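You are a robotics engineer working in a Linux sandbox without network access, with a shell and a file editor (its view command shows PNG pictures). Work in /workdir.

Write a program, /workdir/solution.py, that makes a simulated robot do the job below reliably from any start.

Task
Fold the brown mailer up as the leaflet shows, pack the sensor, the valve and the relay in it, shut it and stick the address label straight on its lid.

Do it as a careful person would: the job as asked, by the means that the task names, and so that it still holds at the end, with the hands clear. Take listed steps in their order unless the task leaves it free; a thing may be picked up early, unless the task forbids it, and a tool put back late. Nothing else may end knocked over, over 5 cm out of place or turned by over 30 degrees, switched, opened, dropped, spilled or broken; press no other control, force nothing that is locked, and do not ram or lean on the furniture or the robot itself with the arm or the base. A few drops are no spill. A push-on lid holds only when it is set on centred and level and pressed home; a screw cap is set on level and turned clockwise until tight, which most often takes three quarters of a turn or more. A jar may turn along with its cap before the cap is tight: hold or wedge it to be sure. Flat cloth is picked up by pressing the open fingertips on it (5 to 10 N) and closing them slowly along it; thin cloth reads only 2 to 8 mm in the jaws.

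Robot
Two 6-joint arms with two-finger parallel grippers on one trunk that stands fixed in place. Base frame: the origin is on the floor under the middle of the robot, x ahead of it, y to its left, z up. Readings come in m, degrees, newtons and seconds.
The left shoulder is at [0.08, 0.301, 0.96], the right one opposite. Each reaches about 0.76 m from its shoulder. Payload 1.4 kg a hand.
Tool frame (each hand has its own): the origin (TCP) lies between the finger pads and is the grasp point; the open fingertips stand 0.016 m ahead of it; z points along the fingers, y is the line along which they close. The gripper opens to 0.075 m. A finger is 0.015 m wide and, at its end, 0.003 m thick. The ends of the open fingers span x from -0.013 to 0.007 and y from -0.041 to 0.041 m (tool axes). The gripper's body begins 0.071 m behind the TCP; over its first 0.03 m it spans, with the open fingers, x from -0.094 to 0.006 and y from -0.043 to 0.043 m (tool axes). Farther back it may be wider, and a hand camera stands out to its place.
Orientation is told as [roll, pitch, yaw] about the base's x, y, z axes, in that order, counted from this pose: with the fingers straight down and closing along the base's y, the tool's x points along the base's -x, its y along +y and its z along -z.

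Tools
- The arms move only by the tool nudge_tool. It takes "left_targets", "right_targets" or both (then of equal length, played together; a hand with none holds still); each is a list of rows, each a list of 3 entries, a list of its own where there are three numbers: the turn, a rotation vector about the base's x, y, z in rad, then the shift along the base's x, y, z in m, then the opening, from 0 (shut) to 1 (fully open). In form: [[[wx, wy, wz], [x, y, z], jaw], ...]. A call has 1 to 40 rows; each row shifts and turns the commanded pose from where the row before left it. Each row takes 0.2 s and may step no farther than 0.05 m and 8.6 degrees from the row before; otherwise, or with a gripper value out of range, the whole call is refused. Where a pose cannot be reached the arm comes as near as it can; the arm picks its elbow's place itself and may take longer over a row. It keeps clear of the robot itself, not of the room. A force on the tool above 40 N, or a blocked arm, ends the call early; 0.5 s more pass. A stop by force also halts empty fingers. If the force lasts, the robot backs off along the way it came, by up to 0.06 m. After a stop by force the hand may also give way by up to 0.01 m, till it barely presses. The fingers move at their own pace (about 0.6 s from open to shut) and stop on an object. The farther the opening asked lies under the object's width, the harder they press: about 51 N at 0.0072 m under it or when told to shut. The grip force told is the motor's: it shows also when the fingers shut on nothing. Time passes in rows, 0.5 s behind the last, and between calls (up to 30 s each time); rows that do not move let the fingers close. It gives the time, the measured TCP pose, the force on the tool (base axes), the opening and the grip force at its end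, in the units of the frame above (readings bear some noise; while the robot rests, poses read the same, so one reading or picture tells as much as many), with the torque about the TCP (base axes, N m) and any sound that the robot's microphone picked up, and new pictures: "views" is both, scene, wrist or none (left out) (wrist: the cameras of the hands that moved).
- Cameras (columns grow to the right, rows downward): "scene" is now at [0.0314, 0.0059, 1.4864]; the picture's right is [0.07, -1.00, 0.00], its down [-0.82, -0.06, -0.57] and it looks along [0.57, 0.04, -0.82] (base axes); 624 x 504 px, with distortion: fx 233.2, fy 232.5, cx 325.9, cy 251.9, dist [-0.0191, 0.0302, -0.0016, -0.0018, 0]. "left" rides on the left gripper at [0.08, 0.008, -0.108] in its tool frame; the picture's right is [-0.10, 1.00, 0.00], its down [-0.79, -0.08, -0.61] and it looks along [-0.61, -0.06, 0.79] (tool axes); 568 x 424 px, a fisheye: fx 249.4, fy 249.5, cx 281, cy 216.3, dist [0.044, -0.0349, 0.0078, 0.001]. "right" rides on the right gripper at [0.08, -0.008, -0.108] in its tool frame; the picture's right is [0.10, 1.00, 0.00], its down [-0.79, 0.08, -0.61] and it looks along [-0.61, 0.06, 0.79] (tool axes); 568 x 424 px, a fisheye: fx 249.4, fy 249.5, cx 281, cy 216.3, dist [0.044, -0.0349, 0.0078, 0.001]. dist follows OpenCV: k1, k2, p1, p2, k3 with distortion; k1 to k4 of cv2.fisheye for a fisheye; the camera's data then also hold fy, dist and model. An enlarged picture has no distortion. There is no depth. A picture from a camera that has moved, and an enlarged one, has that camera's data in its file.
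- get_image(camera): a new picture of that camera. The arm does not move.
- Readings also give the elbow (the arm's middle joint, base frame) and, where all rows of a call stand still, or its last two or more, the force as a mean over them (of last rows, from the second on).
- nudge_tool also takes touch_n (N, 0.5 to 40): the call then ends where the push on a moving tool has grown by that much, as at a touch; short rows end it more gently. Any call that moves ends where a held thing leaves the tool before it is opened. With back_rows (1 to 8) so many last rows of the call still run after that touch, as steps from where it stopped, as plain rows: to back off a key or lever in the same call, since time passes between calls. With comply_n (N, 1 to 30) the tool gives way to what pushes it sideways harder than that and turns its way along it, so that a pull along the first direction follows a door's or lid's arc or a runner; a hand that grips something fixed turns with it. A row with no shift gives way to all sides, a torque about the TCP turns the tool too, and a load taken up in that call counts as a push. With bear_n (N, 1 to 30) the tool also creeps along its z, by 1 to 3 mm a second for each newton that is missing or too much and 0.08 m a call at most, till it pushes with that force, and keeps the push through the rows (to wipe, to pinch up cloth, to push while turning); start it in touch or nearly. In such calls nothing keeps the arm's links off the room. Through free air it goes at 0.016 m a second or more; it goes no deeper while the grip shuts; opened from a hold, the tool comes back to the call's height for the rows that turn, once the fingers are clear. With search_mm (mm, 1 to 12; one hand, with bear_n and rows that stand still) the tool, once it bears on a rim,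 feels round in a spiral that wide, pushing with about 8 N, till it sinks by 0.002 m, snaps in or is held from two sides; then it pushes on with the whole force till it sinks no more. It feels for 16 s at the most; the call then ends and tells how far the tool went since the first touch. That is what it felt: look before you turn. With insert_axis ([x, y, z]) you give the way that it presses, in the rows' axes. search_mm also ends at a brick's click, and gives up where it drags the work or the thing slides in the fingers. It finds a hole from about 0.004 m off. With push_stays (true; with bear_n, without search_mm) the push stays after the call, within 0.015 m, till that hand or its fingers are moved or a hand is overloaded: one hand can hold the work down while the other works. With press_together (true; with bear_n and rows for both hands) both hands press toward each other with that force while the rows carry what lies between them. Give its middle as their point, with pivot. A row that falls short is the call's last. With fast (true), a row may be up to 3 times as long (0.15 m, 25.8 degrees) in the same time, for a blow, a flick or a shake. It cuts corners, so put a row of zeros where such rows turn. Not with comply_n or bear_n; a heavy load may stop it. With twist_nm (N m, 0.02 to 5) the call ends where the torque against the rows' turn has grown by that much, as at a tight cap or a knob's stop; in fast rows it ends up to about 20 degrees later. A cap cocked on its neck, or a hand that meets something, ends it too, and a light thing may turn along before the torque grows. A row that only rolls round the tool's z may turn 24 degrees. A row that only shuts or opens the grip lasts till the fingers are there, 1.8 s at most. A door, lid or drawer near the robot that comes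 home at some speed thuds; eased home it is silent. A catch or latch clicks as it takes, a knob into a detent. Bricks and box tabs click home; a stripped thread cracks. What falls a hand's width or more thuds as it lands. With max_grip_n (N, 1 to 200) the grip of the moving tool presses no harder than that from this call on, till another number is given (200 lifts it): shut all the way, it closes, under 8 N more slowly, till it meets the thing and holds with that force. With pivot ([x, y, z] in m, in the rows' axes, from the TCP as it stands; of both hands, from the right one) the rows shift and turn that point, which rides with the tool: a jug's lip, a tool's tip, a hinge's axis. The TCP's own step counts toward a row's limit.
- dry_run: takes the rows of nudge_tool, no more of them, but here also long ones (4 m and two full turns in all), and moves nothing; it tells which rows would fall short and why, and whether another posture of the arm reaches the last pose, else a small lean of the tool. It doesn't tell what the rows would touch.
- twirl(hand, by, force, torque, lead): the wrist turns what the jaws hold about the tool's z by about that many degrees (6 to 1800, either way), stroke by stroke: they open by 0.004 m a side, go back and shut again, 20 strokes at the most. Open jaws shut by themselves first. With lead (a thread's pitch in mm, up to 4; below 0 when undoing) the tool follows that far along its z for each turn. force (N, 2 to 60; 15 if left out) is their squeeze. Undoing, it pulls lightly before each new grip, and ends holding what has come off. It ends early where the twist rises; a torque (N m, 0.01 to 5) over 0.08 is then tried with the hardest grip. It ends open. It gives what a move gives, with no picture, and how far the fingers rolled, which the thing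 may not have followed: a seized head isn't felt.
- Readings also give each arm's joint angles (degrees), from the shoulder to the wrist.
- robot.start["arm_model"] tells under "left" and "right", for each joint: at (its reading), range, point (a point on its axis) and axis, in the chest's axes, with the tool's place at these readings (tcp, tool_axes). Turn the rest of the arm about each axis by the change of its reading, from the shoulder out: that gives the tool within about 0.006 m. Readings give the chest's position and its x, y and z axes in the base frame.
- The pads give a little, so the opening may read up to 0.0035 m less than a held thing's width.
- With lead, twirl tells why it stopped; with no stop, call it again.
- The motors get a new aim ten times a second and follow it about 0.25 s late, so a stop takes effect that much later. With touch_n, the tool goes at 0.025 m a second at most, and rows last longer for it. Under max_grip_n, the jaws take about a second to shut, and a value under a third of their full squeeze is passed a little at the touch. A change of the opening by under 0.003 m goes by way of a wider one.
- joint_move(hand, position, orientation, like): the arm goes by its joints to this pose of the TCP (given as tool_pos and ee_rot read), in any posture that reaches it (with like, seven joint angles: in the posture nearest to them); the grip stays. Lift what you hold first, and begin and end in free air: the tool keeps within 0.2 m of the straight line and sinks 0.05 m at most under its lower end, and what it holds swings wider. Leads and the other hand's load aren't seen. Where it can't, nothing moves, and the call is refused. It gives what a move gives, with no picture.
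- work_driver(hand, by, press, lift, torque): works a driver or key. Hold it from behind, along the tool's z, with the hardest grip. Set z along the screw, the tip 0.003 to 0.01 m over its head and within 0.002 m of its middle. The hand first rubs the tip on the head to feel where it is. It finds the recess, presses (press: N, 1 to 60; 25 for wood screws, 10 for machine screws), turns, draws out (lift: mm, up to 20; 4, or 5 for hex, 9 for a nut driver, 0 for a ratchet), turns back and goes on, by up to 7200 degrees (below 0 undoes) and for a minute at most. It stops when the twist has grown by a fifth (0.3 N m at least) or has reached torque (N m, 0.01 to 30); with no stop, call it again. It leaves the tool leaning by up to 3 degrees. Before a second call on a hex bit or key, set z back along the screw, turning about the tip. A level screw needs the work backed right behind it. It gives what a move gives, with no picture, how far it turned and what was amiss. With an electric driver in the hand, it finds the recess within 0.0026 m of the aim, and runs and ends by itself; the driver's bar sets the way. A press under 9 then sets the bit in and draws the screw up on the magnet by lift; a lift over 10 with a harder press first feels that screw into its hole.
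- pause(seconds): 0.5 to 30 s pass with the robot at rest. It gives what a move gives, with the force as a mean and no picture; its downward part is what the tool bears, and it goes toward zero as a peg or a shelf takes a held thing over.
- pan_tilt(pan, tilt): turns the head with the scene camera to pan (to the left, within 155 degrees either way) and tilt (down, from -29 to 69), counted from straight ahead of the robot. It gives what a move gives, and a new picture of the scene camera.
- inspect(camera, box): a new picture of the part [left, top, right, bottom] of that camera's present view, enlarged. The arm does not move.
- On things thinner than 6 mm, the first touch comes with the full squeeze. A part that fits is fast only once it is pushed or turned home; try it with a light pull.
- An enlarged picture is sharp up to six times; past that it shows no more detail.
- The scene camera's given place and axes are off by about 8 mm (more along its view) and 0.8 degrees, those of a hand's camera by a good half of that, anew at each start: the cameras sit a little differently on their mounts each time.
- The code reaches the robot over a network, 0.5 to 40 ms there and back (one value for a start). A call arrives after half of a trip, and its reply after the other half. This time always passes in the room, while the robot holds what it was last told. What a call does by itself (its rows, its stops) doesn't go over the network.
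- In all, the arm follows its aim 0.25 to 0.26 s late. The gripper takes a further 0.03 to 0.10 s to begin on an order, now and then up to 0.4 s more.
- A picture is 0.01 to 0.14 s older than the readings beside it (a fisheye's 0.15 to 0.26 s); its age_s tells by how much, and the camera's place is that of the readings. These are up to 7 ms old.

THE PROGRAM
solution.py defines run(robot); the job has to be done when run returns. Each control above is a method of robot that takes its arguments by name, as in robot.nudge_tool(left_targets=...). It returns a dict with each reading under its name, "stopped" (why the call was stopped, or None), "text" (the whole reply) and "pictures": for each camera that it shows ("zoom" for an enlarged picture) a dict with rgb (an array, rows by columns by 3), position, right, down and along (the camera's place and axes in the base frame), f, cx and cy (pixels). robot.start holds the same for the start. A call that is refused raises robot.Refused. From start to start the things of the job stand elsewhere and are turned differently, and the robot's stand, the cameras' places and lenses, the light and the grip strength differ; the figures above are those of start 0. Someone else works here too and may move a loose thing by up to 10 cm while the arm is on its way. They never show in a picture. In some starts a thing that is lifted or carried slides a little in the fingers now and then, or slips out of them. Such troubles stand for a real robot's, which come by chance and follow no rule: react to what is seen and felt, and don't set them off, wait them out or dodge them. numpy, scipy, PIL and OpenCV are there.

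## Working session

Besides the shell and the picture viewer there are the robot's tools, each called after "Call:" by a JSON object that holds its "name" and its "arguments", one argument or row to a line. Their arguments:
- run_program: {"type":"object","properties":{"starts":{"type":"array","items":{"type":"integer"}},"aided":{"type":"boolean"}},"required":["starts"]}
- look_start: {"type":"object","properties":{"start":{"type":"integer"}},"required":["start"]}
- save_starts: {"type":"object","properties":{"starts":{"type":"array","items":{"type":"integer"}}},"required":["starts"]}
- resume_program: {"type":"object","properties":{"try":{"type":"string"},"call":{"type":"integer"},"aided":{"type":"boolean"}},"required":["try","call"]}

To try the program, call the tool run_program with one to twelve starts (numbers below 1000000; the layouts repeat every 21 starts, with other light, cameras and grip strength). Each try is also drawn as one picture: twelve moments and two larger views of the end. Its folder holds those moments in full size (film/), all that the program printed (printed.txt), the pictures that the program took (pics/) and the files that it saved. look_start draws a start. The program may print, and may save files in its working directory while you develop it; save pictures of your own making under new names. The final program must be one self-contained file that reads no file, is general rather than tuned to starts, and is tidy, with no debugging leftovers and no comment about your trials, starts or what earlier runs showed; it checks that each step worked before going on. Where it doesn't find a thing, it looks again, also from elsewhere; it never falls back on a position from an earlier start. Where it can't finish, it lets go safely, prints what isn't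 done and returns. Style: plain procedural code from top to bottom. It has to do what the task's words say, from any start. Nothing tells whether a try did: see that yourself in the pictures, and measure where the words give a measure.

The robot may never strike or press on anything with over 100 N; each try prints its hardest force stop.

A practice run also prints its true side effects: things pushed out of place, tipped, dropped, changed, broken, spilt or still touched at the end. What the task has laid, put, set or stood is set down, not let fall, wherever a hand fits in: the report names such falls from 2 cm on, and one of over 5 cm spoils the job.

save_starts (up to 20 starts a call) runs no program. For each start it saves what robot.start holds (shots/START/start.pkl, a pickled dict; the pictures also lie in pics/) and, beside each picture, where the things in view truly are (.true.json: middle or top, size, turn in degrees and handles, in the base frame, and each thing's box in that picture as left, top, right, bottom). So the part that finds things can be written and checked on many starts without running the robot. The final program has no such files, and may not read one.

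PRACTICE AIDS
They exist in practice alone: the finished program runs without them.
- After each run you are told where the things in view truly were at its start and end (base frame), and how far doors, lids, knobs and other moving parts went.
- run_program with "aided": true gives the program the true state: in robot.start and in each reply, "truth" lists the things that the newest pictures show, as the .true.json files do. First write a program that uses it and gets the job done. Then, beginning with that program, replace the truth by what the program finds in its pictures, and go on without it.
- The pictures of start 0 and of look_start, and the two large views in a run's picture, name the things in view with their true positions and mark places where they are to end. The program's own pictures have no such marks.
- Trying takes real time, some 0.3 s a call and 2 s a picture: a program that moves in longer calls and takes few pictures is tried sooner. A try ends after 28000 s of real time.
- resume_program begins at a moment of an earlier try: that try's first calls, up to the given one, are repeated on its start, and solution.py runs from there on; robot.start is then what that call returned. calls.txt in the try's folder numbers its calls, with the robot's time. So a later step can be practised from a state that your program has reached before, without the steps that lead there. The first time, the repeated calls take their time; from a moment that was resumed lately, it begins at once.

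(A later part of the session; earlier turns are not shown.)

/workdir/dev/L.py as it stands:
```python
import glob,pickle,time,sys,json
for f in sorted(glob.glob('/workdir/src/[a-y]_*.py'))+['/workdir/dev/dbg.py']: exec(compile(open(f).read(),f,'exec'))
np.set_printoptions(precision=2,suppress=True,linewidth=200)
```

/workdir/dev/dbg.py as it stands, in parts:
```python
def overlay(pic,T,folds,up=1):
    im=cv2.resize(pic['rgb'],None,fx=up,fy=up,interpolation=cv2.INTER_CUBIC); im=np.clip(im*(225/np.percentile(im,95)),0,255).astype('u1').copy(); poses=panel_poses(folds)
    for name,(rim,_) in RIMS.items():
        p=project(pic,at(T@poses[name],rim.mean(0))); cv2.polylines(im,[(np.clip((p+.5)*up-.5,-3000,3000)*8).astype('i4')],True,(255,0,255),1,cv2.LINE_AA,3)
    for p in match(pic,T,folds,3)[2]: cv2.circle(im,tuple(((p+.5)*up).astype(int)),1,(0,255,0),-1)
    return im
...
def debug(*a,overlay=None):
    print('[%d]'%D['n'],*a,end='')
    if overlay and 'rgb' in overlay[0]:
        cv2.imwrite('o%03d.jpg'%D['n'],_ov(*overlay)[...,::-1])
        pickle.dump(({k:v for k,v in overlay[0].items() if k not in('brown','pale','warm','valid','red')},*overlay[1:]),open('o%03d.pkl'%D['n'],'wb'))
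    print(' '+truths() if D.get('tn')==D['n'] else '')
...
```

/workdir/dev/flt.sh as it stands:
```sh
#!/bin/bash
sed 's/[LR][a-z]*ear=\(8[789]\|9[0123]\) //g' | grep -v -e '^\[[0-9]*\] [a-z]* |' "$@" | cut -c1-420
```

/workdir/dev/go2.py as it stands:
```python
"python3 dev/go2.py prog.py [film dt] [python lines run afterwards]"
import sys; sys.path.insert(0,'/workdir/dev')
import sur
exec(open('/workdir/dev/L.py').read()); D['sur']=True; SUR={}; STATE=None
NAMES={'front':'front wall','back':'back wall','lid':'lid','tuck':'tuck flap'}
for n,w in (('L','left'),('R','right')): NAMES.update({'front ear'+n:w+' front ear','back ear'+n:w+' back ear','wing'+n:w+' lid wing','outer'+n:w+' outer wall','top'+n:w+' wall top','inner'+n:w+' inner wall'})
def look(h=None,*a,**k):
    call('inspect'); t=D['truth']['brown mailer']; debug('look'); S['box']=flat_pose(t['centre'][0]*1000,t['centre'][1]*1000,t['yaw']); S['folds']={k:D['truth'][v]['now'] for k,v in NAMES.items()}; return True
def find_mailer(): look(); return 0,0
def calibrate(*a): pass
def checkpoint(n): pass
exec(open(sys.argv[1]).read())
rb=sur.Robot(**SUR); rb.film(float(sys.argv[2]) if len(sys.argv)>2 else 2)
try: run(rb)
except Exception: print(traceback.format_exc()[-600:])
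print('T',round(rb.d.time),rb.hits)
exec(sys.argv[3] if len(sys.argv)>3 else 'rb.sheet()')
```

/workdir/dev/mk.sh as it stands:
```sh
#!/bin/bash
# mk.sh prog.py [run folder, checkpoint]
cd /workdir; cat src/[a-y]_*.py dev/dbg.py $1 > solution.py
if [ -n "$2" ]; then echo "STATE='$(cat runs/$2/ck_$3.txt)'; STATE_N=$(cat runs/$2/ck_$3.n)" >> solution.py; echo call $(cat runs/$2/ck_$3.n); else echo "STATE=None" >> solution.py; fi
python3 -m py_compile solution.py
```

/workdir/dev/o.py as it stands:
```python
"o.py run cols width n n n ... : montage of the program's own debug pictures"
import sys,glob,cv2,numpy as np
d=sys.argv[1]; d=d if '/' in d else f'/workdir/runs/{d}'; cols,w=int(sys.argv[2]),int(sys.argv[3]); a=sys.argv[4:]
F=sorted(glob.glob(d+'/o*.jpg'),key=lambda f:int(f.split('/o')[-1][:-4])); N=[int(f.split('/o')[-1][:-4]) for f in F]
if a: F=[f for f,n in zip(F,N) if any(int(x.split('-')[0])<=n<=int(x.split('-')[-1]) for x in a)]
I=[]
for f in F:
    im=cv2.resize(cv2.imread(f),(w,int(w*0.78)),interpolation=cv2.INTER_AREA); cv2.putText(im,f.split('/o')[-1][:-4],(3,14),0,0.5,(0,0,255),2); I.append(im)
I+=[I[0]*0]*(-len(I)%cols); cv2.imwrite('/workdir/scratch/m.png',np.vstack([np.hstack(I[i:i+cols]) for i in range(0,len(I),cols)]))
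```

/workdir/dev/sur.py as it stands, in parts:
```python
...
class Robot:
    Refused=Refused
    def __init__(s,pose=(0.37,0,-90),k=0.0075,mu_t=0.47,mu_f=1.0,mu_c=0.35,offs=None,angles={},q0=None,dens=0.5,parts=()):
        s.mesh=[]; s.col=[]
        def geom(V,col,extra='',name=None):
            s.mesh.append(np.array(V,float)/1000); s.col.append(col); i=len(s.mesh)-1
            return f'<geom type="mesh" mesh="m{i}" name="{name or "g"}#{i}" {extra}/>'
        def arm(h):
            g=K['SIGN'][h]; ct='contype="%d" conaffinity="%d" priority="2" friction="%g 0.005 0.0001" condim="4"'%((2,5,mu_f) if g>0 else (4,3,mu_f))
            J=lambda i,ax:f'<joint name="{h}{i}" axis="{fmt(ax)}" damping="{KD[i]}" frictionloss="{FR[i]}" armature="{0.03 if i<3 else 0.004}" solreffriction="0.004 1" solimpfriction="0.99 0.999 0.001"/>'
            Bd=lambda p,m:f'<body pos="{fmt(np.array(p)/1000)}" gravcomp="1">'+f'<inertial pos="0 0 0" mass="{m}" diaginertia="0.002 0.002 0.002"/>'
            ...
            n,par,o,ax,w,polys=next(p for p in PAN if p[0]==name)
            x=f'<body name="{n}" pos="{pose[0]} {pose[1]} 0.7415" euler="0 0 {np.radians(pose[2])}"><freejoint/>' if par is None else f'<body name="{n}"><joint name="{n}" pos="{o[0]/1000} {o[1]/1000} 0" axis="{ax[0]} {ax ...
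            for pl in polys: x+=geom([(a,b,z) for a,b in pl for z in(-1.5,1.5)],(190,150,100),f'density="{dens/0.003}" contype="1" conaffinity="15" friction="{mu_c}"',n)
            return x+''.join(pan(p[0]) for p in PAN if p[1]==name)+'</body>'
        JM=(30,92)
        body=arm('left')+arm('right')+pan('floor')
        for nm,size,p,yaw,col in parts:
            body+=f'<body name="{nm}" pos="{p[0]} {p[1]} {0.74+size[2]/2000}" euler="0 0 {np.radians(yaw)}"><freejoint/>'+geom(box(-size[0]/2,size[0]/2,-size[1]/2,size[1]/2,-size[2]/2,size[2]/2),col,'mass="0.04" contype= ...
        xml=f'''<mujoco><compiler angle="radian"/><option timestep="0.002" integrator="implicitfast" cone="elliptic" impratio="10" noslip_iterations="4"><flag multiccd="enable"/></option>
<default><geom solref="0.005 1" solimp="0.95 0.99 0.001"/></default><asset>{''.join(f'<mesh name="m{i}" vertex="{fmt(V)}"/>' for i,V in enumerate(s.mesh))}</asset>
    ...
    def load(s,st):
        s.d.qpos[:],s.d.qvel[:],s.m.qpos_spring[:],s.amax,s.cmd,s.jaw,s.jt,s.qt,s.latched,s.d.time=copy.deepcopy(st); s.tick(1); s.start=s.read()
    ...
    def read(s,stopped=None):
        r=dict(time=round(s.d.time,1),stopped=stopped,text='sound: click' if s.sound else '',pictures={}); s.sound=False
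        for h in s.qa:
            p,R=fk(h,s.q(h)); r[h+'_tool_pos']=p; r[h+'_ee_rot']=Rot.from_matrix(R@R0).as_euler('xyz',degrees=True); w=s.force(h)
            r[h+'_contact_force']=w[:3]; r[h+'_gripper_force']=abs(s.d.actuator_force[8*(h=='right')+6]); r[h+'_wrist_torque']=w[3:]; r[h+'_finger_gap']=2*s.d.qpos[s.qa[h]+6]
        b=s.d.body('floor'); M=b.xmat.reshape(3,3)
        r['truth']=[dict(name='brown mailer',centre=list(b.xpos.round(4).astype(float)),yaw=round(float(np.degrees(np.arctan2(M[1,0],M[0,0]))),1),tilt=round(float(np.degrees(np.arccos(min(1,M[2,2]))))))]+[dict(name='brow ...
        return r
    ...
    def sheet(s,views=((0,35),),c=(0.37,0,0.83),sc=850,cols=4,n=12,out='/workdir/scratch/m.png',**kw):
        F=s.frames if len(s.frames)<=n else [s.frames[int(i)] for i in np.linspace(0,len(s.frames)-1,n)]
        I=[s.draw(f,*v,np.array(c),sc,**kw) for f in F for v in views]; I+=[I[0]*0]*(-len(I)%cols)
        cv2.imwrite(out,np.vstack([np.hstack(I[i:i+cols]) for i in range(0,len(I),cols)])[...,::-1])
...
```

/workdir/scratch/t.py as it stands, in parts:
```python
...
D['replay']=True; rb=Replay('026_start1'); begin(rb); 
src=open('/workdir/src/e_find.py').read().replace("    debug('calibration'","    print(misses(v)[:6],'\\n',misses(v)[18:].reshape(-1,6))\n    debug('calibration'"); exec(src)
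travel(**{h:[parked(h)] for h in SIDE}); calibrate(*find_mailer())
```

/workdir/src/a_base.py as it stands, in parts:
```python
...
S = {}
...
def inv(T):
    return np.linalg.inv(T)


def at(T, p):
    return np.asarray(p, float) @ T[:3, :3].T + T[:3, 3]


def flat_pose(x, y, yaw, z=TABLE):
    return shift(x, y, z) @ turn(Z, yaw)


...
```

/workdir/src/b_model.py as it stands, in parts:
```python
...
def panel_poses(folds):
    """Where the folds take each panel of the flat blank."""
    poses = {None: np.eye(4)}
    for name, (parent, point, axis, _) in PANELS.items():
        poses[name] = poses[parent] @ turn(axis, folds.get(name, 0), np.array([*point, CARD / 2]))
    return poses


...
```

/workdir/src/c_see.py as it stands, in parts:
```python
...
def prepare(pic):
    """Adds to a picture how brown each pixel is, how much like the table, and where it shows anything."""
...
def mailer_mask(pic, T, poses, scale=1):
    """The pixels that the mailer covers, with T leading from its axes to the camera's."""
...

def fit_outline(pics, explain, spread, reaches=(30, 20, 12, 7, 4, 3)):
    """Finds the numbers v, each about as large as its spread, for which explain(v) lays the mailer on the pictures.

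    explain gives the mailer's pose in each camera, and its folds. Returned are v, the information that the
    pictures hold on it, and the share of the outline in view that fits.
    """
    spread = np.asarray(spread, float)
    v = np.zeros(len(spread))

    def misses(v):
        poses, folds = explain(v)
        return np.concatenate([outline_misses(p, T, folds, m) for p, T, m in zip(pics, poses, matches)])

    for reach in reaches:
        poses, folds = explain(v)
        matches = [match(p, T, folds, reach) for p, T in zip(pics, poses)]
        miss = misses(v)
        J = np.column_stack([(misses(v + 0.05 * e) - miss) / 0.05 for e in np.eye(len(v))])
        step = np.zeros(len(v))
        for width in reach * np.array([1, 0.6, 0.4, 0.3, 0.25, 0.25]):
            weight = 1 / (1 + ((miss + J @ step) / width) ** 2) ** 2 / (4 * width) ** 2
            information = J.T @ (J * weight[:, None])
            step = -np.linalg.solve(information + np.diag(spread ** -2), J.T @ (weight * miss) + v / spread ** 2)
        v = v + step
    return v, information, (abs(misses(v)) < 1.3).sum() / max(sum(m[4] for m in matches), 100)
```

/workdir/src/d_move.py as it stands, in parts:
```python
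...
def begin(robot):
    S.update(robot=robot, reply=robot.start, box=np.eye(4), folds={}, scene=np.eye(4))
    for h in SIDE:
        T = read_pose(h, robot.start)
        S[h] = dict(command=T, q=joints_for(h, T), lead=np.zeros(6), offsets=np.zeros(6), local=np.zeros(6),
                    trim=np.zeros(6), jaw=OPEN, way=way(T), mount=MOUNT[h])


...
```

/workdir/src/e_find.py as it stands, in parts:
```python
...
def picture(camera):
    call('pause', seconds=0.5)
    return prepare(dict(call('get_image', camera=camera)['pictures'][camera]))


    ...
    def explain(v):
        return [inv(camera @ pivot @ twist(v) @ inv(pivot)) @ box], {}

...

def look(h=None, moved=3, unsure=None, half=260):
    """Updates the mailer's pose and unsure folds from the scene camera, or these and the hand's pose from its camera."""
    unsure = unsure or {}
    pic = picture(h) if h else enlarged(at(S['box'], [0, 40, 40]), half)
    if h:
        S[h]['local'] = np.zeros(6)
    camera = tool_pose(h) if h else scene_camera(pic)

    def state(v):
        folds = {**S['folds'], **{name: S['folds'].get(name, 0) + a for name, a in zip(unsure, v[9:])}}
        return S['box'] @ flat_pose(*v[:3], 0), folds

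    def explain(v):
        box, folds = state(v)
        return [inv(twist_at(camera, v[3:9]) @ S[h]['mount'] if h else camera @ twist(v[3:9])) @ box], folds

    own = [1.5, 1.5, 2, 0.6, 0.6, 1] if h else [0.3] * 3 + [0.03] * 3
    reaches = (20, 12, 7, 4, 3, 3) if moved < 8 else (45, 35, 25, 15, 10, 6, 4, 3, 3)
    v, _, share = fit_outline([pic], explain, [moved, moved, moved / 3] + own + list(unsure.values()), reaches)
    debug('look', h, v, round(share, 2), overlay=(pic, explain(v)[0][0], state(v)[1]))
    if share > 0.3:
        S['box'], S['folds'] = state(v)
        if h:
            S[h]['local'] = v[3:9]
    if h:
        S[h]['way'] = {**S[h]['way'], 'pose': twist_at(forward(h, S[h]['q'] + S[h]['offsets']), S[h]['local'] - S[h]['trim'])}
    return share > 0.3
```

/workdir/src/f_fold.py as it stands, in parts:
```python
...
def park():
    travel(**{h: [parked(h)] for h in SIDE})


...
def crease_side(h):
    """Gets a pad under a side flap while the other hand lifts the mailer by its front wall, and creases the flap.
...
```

View /workdir/scratch/m.png

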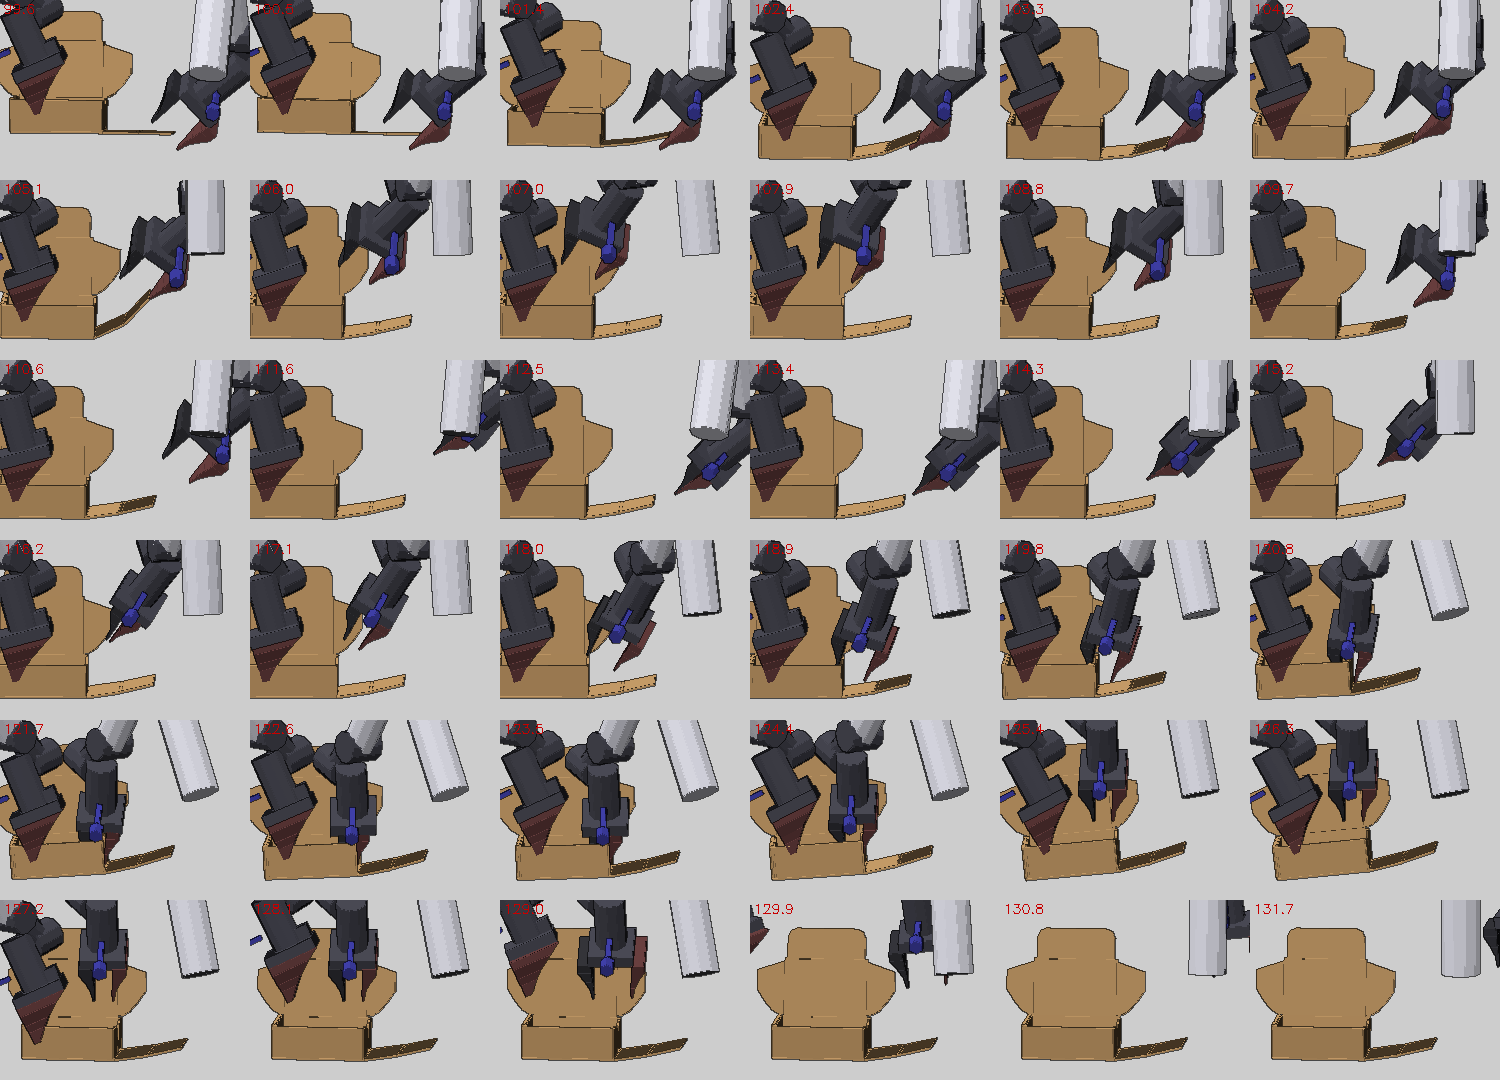

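```bash
cd /workdir; cat > dev/t3.py <<'E'
SUR=dict(pose=(0.395,0.0,-83),angles={'front wall':86,'left back ear':90,'right back ear':90,'left front ear':90,'right front ear':90})
import mujoco
def run(robot):
    begin(robot); look(); park()
    old=robot.snap
    def snap(tag=''):
        d,m=robot.d,robot.m; f=np.zeros(6); F={}
        for i in range(d.ncon):
            g=[m.geom(x).name.split('#')[0] for x in d.contact.geom[i]]; mujoco.mj_contactForce(m,d,i,f); v=S['box'][:3,:3].T@(d.contact.frame[i].reshape(3,3).T@f[:3])
            for k in (0,1):
                if g[k]=='table' or g[k].split()[-1] in('tip','finger'):
                    if not(g[1-k].split()[-1] in('tip','finger')): F[g[k][0]]=F.get(g[k][0],0)+v*(1-2*k)
        if d.time>8: print('%.1f'%d.time,at(inv(S['box']),d.body('floor').xpos*1000).round(0),{k:v.round(1) for k,v in F.items()},np.degrees(d.joint('left outer wall').qpos).round())
    robot.snap=snap
    crease_side('left')
E
python3 dev/go2.py dev/t3.py 0.4 pass | dev/flt.sh | sed 's/array//g' | head -32
```

```text
8.1 [-0.  0.  1.] {'t': ([0. , 0. , 0.6])} [0.]
8.5 [-1. -2.  2.] {'t': ([-0.1,  0.1,  0.5]), 'r': ([ 0.1, -0.1,  0.1])} [-0.]
8.9 [-1. -2.  2.] {'t': ([-0.2,  0.1,  1.7]), 'r': ([ 0.2, -0.1, -1.1])} [-0.]
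9.3 [-1. -2.  2.] {'t': ([-0.4,  0.1,  2.6]), 'r': ([ 0.4, -0.1, -2. ])} [-0.]
9.7 [-2. -2.  2.] {'t': ([-0.2,  0.4,  1.2]), 'r': ([ 0.2, -0.5, -0.7])} [-0.]
10.1 [ 0. -5. 19.] {'t': ([ 0. , -0.1,  0.2]), 'r': ([-0. ,  0.1,  0.4])} [-0.]
10.5 [-2. -4. 40.] {'t': ([-0.1, -0. ,  0.2]), 'r': ([ 0. , -0.2,  0.4])} [-0.]
10.9 [-1. -5. 46.] {'t': ([-0. ,  0.1,  0.2]), 'r': ([ 0. , -0.1,  0.5])} [-0.]
11.3 [ 0. -6. 46.] {'t': ([-0. ,  0. ,  0.1]), 'l': ([0.7, 0.4, 0. ]), 'r': ([-0.2, -1.5,  0.6])} [0.]
11.7 [ 1. -6. 46.] {'t': ([-0.1, -0. ,  0.2]), 'l': ([0.3, 0.1, 0.1]), 'r': ([-0.2, -0.1,  0.4])} [0.]
12.1 [ 1. -7. 38.] {'t': ([ 0. , -0.1,  0.1]), 'l': ([ 0.4, -0.1,  0.4]), 'r': ([-0.4,  0.1,  0.1])} [3.]
12.5 [ 0. -7. 25.] {'t': ([ 0. , -0. ,  0.1]), 'l': ([ 0.6, -0.2,  0.6]), 'r': ([-0.6,  0.2, -0.1])} [6.]
12.9 [-2. -6. 13.] {'t': ([ 0. , -0. ,  0.1]), 'l': ([ 0.6, -0.2,  0.9]), 'r': ([-0.7,  0.2, -0.3])} [8.]
13.3 [-3. -5.  3.] {'t': ([ 0.1, -0.1,  4.6]), 'l': ([ 0.6, -0.2,  1.1]), 'r': ([-0.7,  0.3, -5.1])} [10.]
13.7 [-3. -5.  3.] {'t': ([-0.7, -0. ,  6.2]), 'l': ([ 0.5, -0.2,  1.2]), 'r': ([ 0.2,  0.2, -6.8])} [10.]
14.1 [-4. -5.  3.] {'t': ([-1.6,  0.2, 11.1]), 'l': ([ 0.7, -0.2,  1.1]), 'r': ([  0.9,  -0. , -11.6])} [10.]
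14.5 [-5. -5.  3.] {'t': ([-2.7,  0.7, 13.6]), 'l': ([ 1.1, -0. ,  1. ]), 'r': ([  1.6,  -0.7, -13.9])} [11.]
14.9 [-6. -5.  3.] {'t': ([-3.9,  1.1, 14.8]), 'l': ([ 1.4, -0.1,  0.9]), 'r': ([  2.6,  -0.9, -15.1])} [11.]
15.3 [-8. -6.  4.] {'t': ([-3.3, -0.3, 15.7]), 'l': ([ 1.6, -0.3,  1. ]), 'r': ([  1.9,   0.6, -16. ])} [17.]
15.7 [-10.  -7.   5.] {'t': ([-2.5, -0.2, 18.5]), 'l': ([ 0.7, -0.1,  1.4]), 'r': ([  1.8,   0.3, -19.1])} [28.]
16.1 [-12.  -8.   5.] {'t': ([-2. , -5.3, 20.2]), 'l': ([0.5, 0.6, 2. ]), 'r': ([  1.2,   4.5, -21.7])} [39.]
16.5 [-14.  -8.   6.] {'t': ([-2.2, -4.8, 21.1]), 'l': ([1. , 1. , 2.6]), 'r': ([  1. ,   3.7, -23.2])} [52.]
16.9 [-16.  -9.   7.] {'t': ([-3.2,  1.5, 20.8]), 'l': ([1.6, 0.9, 2.4]), 'r': ([  1.8,  -2.1, -22.4])} [63.]
17.4 [-18.  -9.   7.] {'t': ([-4.1, -4.4, 18.1]), 'l': ([2.1, 1.1, 1.9]), 'r': ([  1.9,   3.2, -19.5])} [77.]
17.8 [-20. -10.   8.] {'t': ([-5.4, -3.8, 16.8]), 'l': ([2.7, 1.6, 1.4]), 'r': ([  2.7,   2.1, -17.6])} [90.]
18.2 [-20. -10.   8.] {'t': ([-8.1, -3.2, 18.9]), 'l': ([5.6, 1.6, 0.4]), 'r': ([  2.5,   1.6, -18.7])} [90.]
[8] up [-27.54 -16.65 -19.18] | front=92 Lfrontear=94 Louter=90 Lwalltop=3 Linner=1 Router=4 Rlidwing=2 box[-20. -10.   8.] y-1 t4
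18.6 [-20. -10.   8.] {'t': ([-6.5, -3.2, 20.2]), 'l': ([4.9, 1.7, 2.3]), 'r': ([  1.5,   1.5, -21.9])} [90.]
19.0 [-22. -11.   8.] {'t': ([-5.5,  1.2, 17.4]), 'l': ([2. , 1. , 1.6]), 'r': ([  3.6,  -2.1, -18.4])} [83.]
19.5 [-23. -12.   8.] {'t': ([-6.4, -3.8, 17.7]), 'l': ([1.3, 1.3, 0.6]), 'r': ([  5. ,   2.4, -17.7])} [70.]
19.9 [-26. -14.   8.] {'t': ([-6.6, -0.7, 16.1]), 'r': ([  6.2,   0.7, -15.6])} [57.]
20.3 [-29. -17.   9.] {'t': ([-5.7, -5.6, 18. ]), 'r': ([  5.3,   5.1, -17.4])} [43.]
```

```bash
cd /workdir; sed -i 's/impratio="10" noslip_iterations="4">/impratio="{imp}">/; s/dens=0.5,parts=())/dens=0.5,parts=(),imp=100)/' dev/sur.py; python3 dev/go2.py dev/e20.py 0.9 "pass" | dev/flt.sh -e pinch -e raised; dev/mk.sh dev/e20.py 040_start1 ears
```

```text
[8] up [-10.58  -2.25  -6.97] | front=91 Louter=90 Lwalltop=7 Linner=6 box[-3. -4.  2.] y0 t1
[40] up [ 0.21 -2.31 -2.4 ] | front=86 back=87 Louter=86 Lwalltop=5 Linner=4 box[ 0. -1.  2.] y1 t0
[42] level [-2.83 -5.79 -4.49] | front=86 back=87 Louter=88 Lwalltop=84 Linner=11 box[ 3. -5.  1.] y3 t0
[44] down [ 1.35 -4.36  7.3 ] 30.121909446330235 | front=87 back=87 Louter=90 Lwalltop=117 Linner=26 box[ 3. -5.  1.] y3 t0
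  ! 46 ['sound: click']
[46] shut [ 0.47  0.79 12.57] 7.668647995673507 True | front=86 back=87 Louter=89 Lwalltop=91 Linner=90 box[ 2. -2.  1.] y2 t0
[57] up [ 6.56 -2.08 -4.28] | front=90 back=80 Louter=90 Lwalltop=90 Linner=90 Router=90 Rwalltop=7 Rinner=6 box[-1. -6.  1.] y-0 t0
[61] up [-2.64 -1.45 -0.39] | front=90 back=80 Louter=90 Lwalltop=90 Linner=90 Router=87 Rwalltop=6 Rinner=5 box[-1. -6.  1.] y-0 t0
[63] level [ 2.68 -1.85 -3.5 ] | front=90 back=80 Louter=90 Lwalltop=90 Linner=90 Router=86 Rwalltop=85 Rinner=11 box[-1. -6.  1.] y-0 t0
[65] down [ 1.4  -0.32 10.35] 30.129085702010954 | front=90 back=80 Louter=90 Lwalltop=90 Linner=90 Router=90 Rwalltop=89 Rinner=54 box[-1. -6.  1.] y-0 t0
  ! 67 ['sound: click']
[67] shut [0.85 2.11 7.41] 7.345477544470108 True | front=90 back=81 Louter=90 Lwalltop=90 Linner=90 Router=90 Rwalltop=90 Rinner=91 box[-1. -5.  1.] y0 t0
T 131 {'front wall / right finger': (9.4, 22), 'left finger / left inner wall': (10.6, 82), 'LIMIT right q4': (0.2, 34), 'right back ear / right finger': (11.4, 77), 'left finger / left outer wall': (10.1, 82), 'front wall / left finger': (9.7, 123), 'right finger / right outer wall': (17.9, 121), 'right finger / right inner wall': (14.5, 123)}
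call 111
```

Call:
{"name": "resume_program", "arguments": {
  "try": "040_start1",
  "call": 111,
  "aided": true
}}

```text
start 1: the program ran to its end; ended at 365 s after 78 calls; force stops 0; side effects: none; picture: runs/044_start1/film.png
truly, at the start (base frame, m): brown mailer middle [0.411, 0.009, 0.741], turned -79.0 degrees; sensor middle [0.532, 0.277, 0.748], turned 169.0 degrees; brown mailer inside top [0.415, 0.01, 0.743], turned -79.0 degrees; valve middle [0.412, 0.402, 0.749], turned -170.0 degrees; relay middle [0.496, 0.401, 0.75], turned -95.0 degrees; address label middle [0.513, -0.358, 0.815], turned -112.0 degrees; brown mailer left inner wall middle [0.375, 0.203, 0.741], turned to 0.0 degrees (shut 90.0, open 0.0); brown mailer left wall top middle [0.381, 0.168, 0.741], turned to 0.0 degrees (shut 90.0, open 0.0); brown mailer left outer wall middle [0.388, 0.133, 0.741], turned to -0.0 degrees (shut 90.0, open 0.0); brown mailer left front ear middle [0.301, 0.107, 0.741], turned to -0.0 degrees (shut 90.0, open 0.0); brown mailer left back ear middle [0.478, 0.14, 0.741], turned to 0.0 degrees (shut 90.0, open 0.0); label feeder middle [0.548, -0.372, 0.777], turned -112.0 degrees; brown mailer left lid wing middle [0.57, 0.147, 0.741], turned to 0.0 degrees (shut 90.0, open 0.0); brown mailer front wall middle [0.321, -0.008, 0.741], turned to 0.0 degrees (shut 90.0, open 0.0); brown mailer right inner wall middle [0.447, -0.185, 0.741], turned to 0.0 degrees (shut 90.0, open 0.0); brown mailer back wall middle [0.501, 0.026, 0.741], turned to -0.0 degrees (shut 90.0, open 0.0)
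truly, at the end (base frame, m): brown mailer middle [0.371, 0.08, 0.774], turned -91.0 degrees; sensor middle [0.532, 0.277, 0.748], turned 169.0 degrees; brown mailer inside top [0.375, 0.079, 0.773], turned -91.0 degrees; valve middle [0.412, 0.402, 0.749], turned -170.0 degrees; relay middle [0.496, 0.401, 0.75], turned -95.0 degrees; address label middle [0.513, -0.358, 0.815], turned -112.0 degrees; brown mailer left wall top middle [0.399, 0.224, 0.811], turned to 22.6 degrees (shut 90.0, open 0.0); brown mailer left inner wall middle [0.417, 0.214, 0.839], turned to 47.6 degrees (shut 90.0, open 0.0); brown mailer left front ear middle [0.36, 0.169, 0.825], turned to 91.0 degrees (shut 90.0, open 0.0); brown mailer left outer wall middle [0.385, 0.198, 0.792], turned to 40.1 degrees (shut 90.0, open 0.0); label feeder middle [0.548, -0.372, 0.777], turned -112.0 degrees; brown mailer right inner wall middle [0.368, -0.118, 0.775], turned to -0.0 degrees (shut 90.0, open 0.0); brown mailer front wall middle [0.335, 0.08, 0.836], turned to 79.6 degrees (shut 90.0, open 0.0); brown mailer left back ear middle [0.453, 0.169, 0.768], turned to 88.2 degrees (shut 90.0, open 0.0); brown mailer right wall top middle [0.368, -0.082, 0.775], turned to 0.0 degrees (shut 90.0, open 0.0); brown mailer right outer wall middle [0.369, -0.046, 0.775], turned to 0.3 degrees (shut 90.0, open 0.0)
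truly, parts that move: brown mailer left inner wall turns from 90 (shut) to 0 (open) degrees: 0 at the start, 0 to 117 on the way, 47.6 at the end; brown mailer left wall top turns from 90 (shut) to 0 (open) degrees: 0 at the start, 0 to 59.9 on the way, 22.6 at the end; brown mailer left outer wall turns from 90 (shut) to 0 (open) degrees: -0 at the start, -0 to 90.8 on the way, 40.1 at the end; brown mailer left front ear turns from 90 (shut) to 0 (open) degrees: -0 at the start, -0 to 96.5 on the way, 91 at the end; brown mailer left back ear turns from 90 (shut) to 0 (open) degrees: 0 at the start, 0 to 99.7 on the way, 88.2 at the end; brown mailer left lid wing turns from 90 (shut) to 0 (open) degrees: 0 at the start, 0 to 0.6 on the way, 0.6 at the end; brown mailer front wall turns from 90 (shut) to 0 (open) degrees: 0 at the start, 0 to 92.3 on the way, 79.6 at the end; brown mailer right inner wall turns from 90 (shut) to 0 (open) degrees: 0 at the start, 0 to 0 on the way, -0 at the end
 -12.   1.] y4 t0
[158] down | Linner=102 Lwalltop=40 Rbackear=92 Louter=90 Lfrontear=93 Lbackear=93 Rfrontear=92 Router=1 front=85 box[ -2. -12.   1.] y4 t0
[159] shut [ 8.7  4.9 20.3] 19.599999999999998 False | Linner=117 Lwalltop=41 Rbackear=91 Louter=90 Lfrontear=91 Lbackear=90 Rfrontear=92 back=76 box[ -2. -11.   2.] y3 t0
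[160] shut | Linner=117 Lwalltop=41 Rbackear=91 Louter=90 Lfrontear=91 Lbackear=90 Rfrontear=92 back=76 box[ -2. -11.   2.] y3 t0
[164] look None [-2.4 -3.6 -0.3  0.  -0.   0.   0.   0.  -0.  -0.1] 0.14 | Lwalltop=22 Linner=47 Lfrontear=91 Louter=39 front=85 Lbackear=88 box[-74. -23.  33.] y-8 t32
CHECKPOINT one call 164 t 321.2
[167] look right [-0.1 -0.8  0.1  0.2 -0.   0.1  0.  -0.  -0.5] 0.04 | front=84 Rfrontear=91 Lfrontear=91 back=32 Rbackear=91 Louter=40 Lbackear=88 box[-71. -26.  32.] y-7 t31
[173] down | front=92 Rfrontear=91 Lfrontear=91 Router=3 back=35 Rbackear=91 Louter=41 Lbackear=88 box[-87. -24.   7.] y-1 t3
[174] up [-11.    1.2   1. ] | front=92 Rfrontear=91 Lfrontear=91 Router=3 Rbackear=91 back=35 Louter=41 Lbackear=88 box[-86. -24.   7.] y-1 t3
[175] up | front=92 Rfrontear=91 Lfrontear=91 Router=3 Rbackear=91 back=35 Louter=41 Lbackear=88 box[-86. -24.   7.] y-1 t3
[178] up [-9.5 -7.1 -0.3] | front=92 Rfrontear=91 Lfrontear=91 Router=3 Rbackear=91 back=35 Louter=41 Lbackear=88 box[-87. -24.   7.] y-1 t3
[179] up | front=92 Rfrontear=91 Lfrontear=91 Router=3 Rbackear=91 back=35 Louter=41 Lbackear=88 box[-87. -24.   7.] y-1 t3
[180] level [ 10.4 -19.6 -20.7] | front=92 Router=3 Rfrontear=91 Lfrontear=91 Rbackear=91 back=35 Louter=41 Lbackear=88 box[-86. -23.   6.] y-1 t3
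[181] level | front=92 Router=3 Rfrontear=91 Lfrontear=91 Rbackear=91 back=35 Louter=41 Lbackear=88 box[-86. -23.   6.] y-1 t3
[182] down [ 1.4 -3.8 -3.1] 29.7 | front=92 Router=3 Rfrontear=91 Rbackear=91 Lfrontear=91 back=35 Louter=41 box[-86. -23.   6.] y-1 t3
[183] down | front=92 Router=3 Rfrontear=91 Rbackear=91 Lfrontear=91 back=35 Louter=41 box[-86. -23.   6.] y-1 t3
[184] shut [-1.6 -5.2 -2.3] 0.1 False | front=92 Router=3 Rfrontear=91 Rbackear=91 Lfrontear=91 back=35 Louter=41 Lbackear=88 box[-86. -23.   6.] y-1 t3
[185] shut | front=92 Router=3 Rfrontear=91 Rbackear=91 Lfrontear=91 back=35 Louter=41 Lbackear=88 box[-86. -23.   6.] y-1 t3
[189] look None [-0.   4.7  1.2  0.   0.  -0.  -0.   0.   0.   2.1] 0.06 | Lwalltop=23 Linner=48 Lfrontear=91 Louter=40 front=80 Lbackear=88 box[-88. -22.  34.] y-5 t33
CHECKPOINT two call 189 t 365.4
```

```bash
cd /workdir; head -42 runs/044_start1/printed.txt | dev/flt.sh -e '^xx' | cut -c1-220; python3 dev/o.py 044_start1 4 380 149-164
```

```text
[114] look left [-2.6 -0.8 -0.3  0.3 -0.6  3.  -0.6 -0.8  0.6] 0.95 | front=86 Rbackear=94 box[-8. -7.  2.] y1 t0
[121] up [ 0.3  1.8 -0.4] | Linner=8 front=90 Lwalltop=10 Louter=90 Rbackear=94 box[-4. -8.  2.] y0 t0
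[126] look None [ 3.2 -1.4 -0.9 -0.  -0.  -0.  -0.  -0.  -0.   1.7] 0.94 | Linner=1 Lwalltop=1 Louter=42 box[-4. -8.  2.] y0 t0
CHECKPOINT side call 126 t 257.2
[132] pinch r at [90.9 99.2 29.6] miss [0.9 4.2 2.6] rot [ 0.6 -0.1  0. ] F [-2.6  3.2 -0.5] gap 1.8 grip 58
[133] raised r at [91.3 56.5 47.1] miss [ 1.3 -1.5  1.5] rot [ 0.1 -0.1 -0.2] F [ 0.8 -4.3 13.2] gap 1.8 grip 58
[139] pinch r at [91.7 77.3 37.4] miss [ 1.7 -4.3 -2. ] rot [-0.9 -0.2  0.2] F [ 0.3 -2.1  1.9] gap 2.2 grip 58
[140] raised r at [95.5 32.7 32.7] miss [ 5.5 -7.4 -8.7] rot [-2.7 -0.1 -0.8] F [0.5 0.9 6.6] gap 1.8 grip 58
[146] pinch r at [91.6 70.6 44.9] miss [ 1.6 -2.5  1.6] rot [-0.4 -0.4  0.4] F [-1.7  2.8  1.8] gap 2.3 grip 58
[147] raised r at [93.5 32.4 34.4] miss [ 3.5 -3.7 -4.8] rot [-1.6  0.   0.3] F [-2.3  6.2  0.5] gap 2.0 grip 58
[151] look None [ 2.4  3.2 -0.6 -0.   0.   0.  -0.  -0.   0.   0.6] 0.56 | back=76 front=86 box[-4. -4.  1.] y0 t0
CHECKPOINT held call 151 t 297.8
[153] up [ 5.3 -4.8 -3. ] | Linner=3 Lwalltop=4 Louter=90 back=75 box[-7. -8.  1.] y1 t0
[155] level [-2.5 -6.3 -4.2] | Lwalltop=60 Linner=40 Louter=91 Lfrontear=96 Router=1 Lbackear=100 back=75 box[ -3. -13.   1.] y4 t0
[157] down [ 5.5 -0.5 13.8] 31.0 | Linner=102 Lwalltop=40 Louter=90 Router=1 front=85 box[ -2. -12.   1.] y4 t0
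[159] shut [ 8.7  4.9 20.3] 19.599999999999998 False | Linner=117 Lwalltop=41 Louter=90 back=76 box[ -2. -11.   2.] y3 t0
[164] look None [-2.4 -3.6 -0.3  0.  -0.   0.   0.   0.  -0.  -0.1] 0.14 | Lwalltop=22 Linner=47 Louter=39 front=85 box[-74. -23.  33.] y-8 t32
CHECKPOINT one call 164 t 321.2
[167] look right [-0.1 -0.8  0.1  0.2 -0.   0.1  0.  -0.  -0.5] 0.04 | front=84 back=32 Louter=40 box[-71. -26.  32.] y-7 t31
[174] up [-11.    1.2   1. ] | front=92 Router=3 back=35 Louter=41 box[-86. -24.   7.] y-1 t3
[178] up [-9.5 -7.1 -0.3] | front=92 Router=3 back=35 Louter=41 box[-87. -24.   7.] y-1 t3
[180] level [ 10.4 -19.6 -20.7] | front=92 Router=3 back=35 Louter=41 box[-86. -23.   6.] y-1 t3
[182] down [ 1.4 -3.8 -3.1] 29.7 | front=92 Router=3 back=35 Louter=41 box[-86. -23.   6.] y-1 t3
[184] shut [-1.6 -5.2 -2.3] 0.1 False | front=92 Router=3 back=35 Louter=41 box[-86. -23.   6.] y-1 t3
[189] look None [-0.   4.7  1.2  0.   0.  -0.  -0.   0.   0.   2.1] 0.06 | Lwalltop=23 Linner=48 Louter=40 front=80 box[-88. -22.  34.] y-5 t33
CHECKPOINT two call 189 t 365.4
```

View /workdir/scratch/m.png

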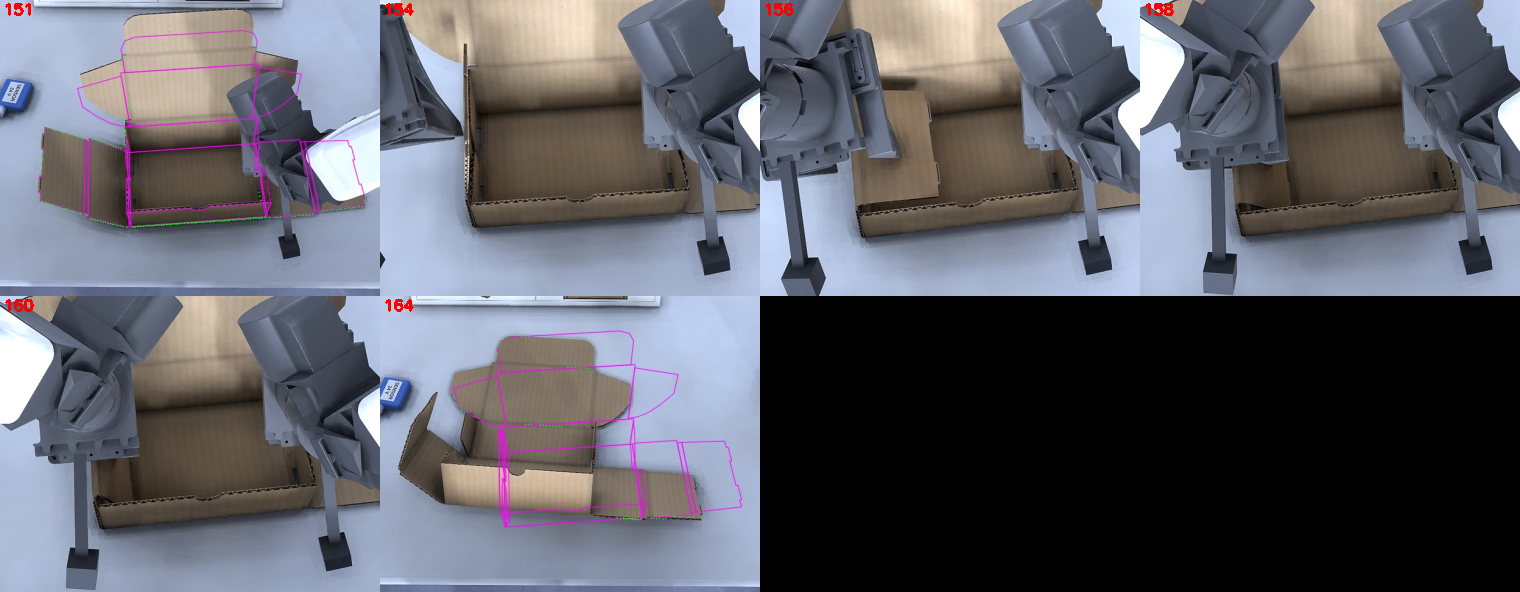

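```bash
cd /workdir; cat dev/L.py; cat > /tmp/a.py <<'E'
exec(open('/workdir/dev/L.py').read())
pic,T,folds=pickle.load(open('runs/044_start1/o151.pkl','rb')); prepare(pic); print(pic['rgb'].shape,folds)
I=[overlay(pic,T,{**folds,'back':76}),(np.dstack([pic['brown']]*3)*255).astype('u1')]
for a in range(66,96,3):
    f={**folds,'back':a}; m=mailer_mask(pic,T,panel_poses(f)); print(a,(m*(pic['brown']-0.4)).sum(), end=' | ')
    v,_,share=fit_outline([pic],lambda v:([T],{**f,'back':a+v[0]}),[6],(20,12,7,4,3,3)); print(a+v,share)
sheet(I,2,700)
E
python3 /tmp/a.py
```

```text
import glob,pickle,time,sys,json
for f in sorted(glob.glob('/workdir/src/[a-y]_*.py'))+['/workdir/dev/dbg.py']: exec(compile(open(f).read(),f,'exec'))
np.set_printoptions(precision=2,suppress=True,linewidth=200)
(503, 624, 3) {'back earL': np.float64(89.81648829771285), 'front': np.float64(83.46091603395469), 'front earL': np.float64(90.0), 'front earR': np.float64(90.0), 'back earR': np.float64(94.3811550377842), 'outerL': np.float64(43.68779251537541), 'back': np.float64(86.62557062563548)}
66 45797.195 | [64.62] 0.6338797814207651
69 46195.594 | [77.01] 0.7104677060133631
72 46885.195 | [77.03] 0.7098214285714286
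75 47933.0 | [77.06] 0.7098214285714286
78 48580.195 | [77.07] 0.703125
81 46422.195 | [77.09] 0.6986607142857143
84 43995.598 | [77.1] 0.6964285714285714
87 41469.797 | [87.91] 0.5670103092783505
90 39000.797 | [90.02] 0.5691906005221932
93 36721.4 | [92.2] 0.5862068965517241
```

View /workdir/scratch/m.png

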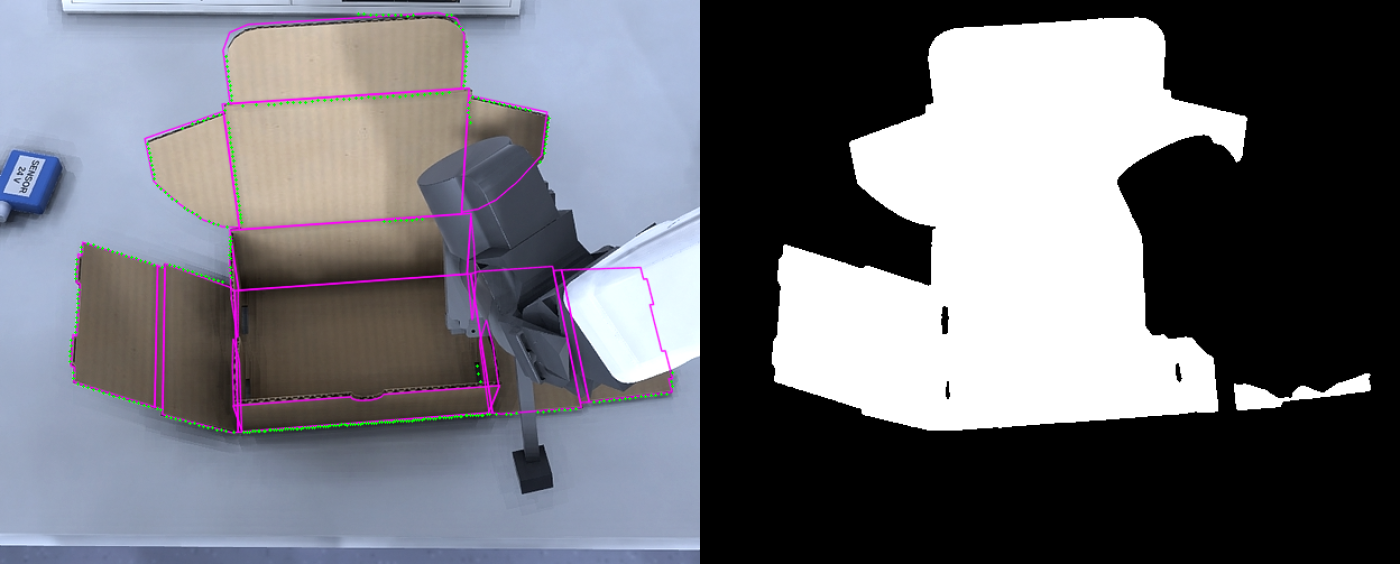

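```bash
cd /workdir; grep -e 'raised |' -e 'down |' runs/044_start1/printed.txt | head -5; python3 - <<'E'
p='src/c_see.py'; s=open(p).read()
s=s.replace('''def fit_outline(pics, explain, spread, reaches=(30, 20, 12, 7, 4, 3)):''','''def fit_shape(pic, explain, spread):
    """Finds rough numbers v, within three times their spread, for which the mailer covers the brown of a picture."""
    worth = pic['brown'] - 0.4

    def score(v):
        (T,), folds = explain(v)
        return (mailer_mask(pic, T, panel_poses(folds)) * worth).sum() - 30 * np.sum((v / spread) ** 2)

    v = np.zeros(len(spread))
    for size in (1, 0.5, 0.25, 0.12):
        for step in size * np.diag(spread)[spread > 1.9]:
            v = max((v + k * step for k in (0, 1, -1, 2, -2)), key=score)
    return v


def fit_outline(pics, explain, spread, reaches, start=0):''')
s=s.replace('''    spread = np.asarray(spread, float)
    v = np.zeros(len(spread))

    def misses(v):''','''    spread = np.asarray(spread, float)
    v = np.zeros(len(spread)) + start

    def misses(v):''')
open(p,'w').write(s)
p='src/e_find.py'; s=open(p).read()
old=s[s.index("    reaches = (20, 12, 7, 4, 3, 3) if moved"):s.index("    debug('look'")]
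new='''    spread = np.array([moved, moved, moved / 2.5] + own + list(unsure.values()), float)
    if h:
        v, _, share = fit_outline([pic], explain, spread, (20, 12, 7, 4, 3, 3))
    else:
        v, _, share = fit_outline([pic], explain, spread, (12, 7, 4, 3, 3), fit_shape(pic, explain, spread))
'''
s=s.replace(old,new).replace("half=260","half=290").replace("[0, 40, 40]), half","[0, 40, 60]), half")
open(p,'w').write(s)
E
cat > /tmp/a.py <<'E'
exec(open('/workdir/dev/L.py').read())
pic,T,folds=pickle.load(open('runs/044_start1/o151.pkl','rb')); prepare(pic)
for b,off in ((86,(0,0,0)),(60,(10,-10,3)),(86,(-40,20,-8))):
    ex=lambda v:([T@flat_pose(*off,0)@flat_pose(*v[:3],0)],{**folds,'back':b+v[3]}); m=max(6,abs(off[0])/1.5); sp=np.array([m,m,m/2.5,8.]); t=time.time()
    v0=fit_shape(pic,ex,sp); t1=time.time()-t; v,_,share=fit_outline([pic],ex,sp,(12,7,4,3,3),v0); print(v0,v,b+v[3],share,t1,time.time()-t)
E
python3 /tmp/a.py
```

```text
[120] down | Linner=5 front=90 Rfrontear=92 Lwalltop=6 Louter=11 Lfrontear=92 Lbackear=89 Rbackear=94 box[-4. -8.  2.] y0 t0
[134] raised | Rbackear=90 Lfrontear=92 front=86 Louter=42 Rfrontear=92 Lbackear=89 back=56 box[-6. -6.  1.] y1 t0
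[141] raised | Rbackear=89 Lfrontear=92 front=86 Rfrontear=92 Louter=42 Lbackear=89 back=74 box[-3. -7.  1.] y-2 t0
[148] raised | Rbackear=89 Lfrontear=92 Rfrontear=92 front=86 Louter=42 Lbackear=89 back=76 box[-4. -3.  1.] y0 t0
[158] down | Linner=102 Lwalltop=40 Rbackear=92 Louter=90 Lfrontear=93 Lbackear=93 Rfrontear=92 Router=1 front=85 box[ -2. -12.   1.] y4 t0
[ 0.06  1.5   0.   -8.  ] [ 1.01 -0.05  0.02 -9.05] 76.95469461705113 0.7571743929359823 0.13110828399658203 0.18959712982177734
[-8.4  11.6  -3.01 18.  ] [-7.33 10.01 -2.83 16.54] 76.53908602116593 0.7165178571428571 0.12987494468688965 0.1852266788482666
[ 43.2  -13.33   8.    -8.  ] [ 43.24 -14.13   8.    -8.99] 77.01227609565012 0.739514348785872 0.13576745986938477 0.19162249565124512
```

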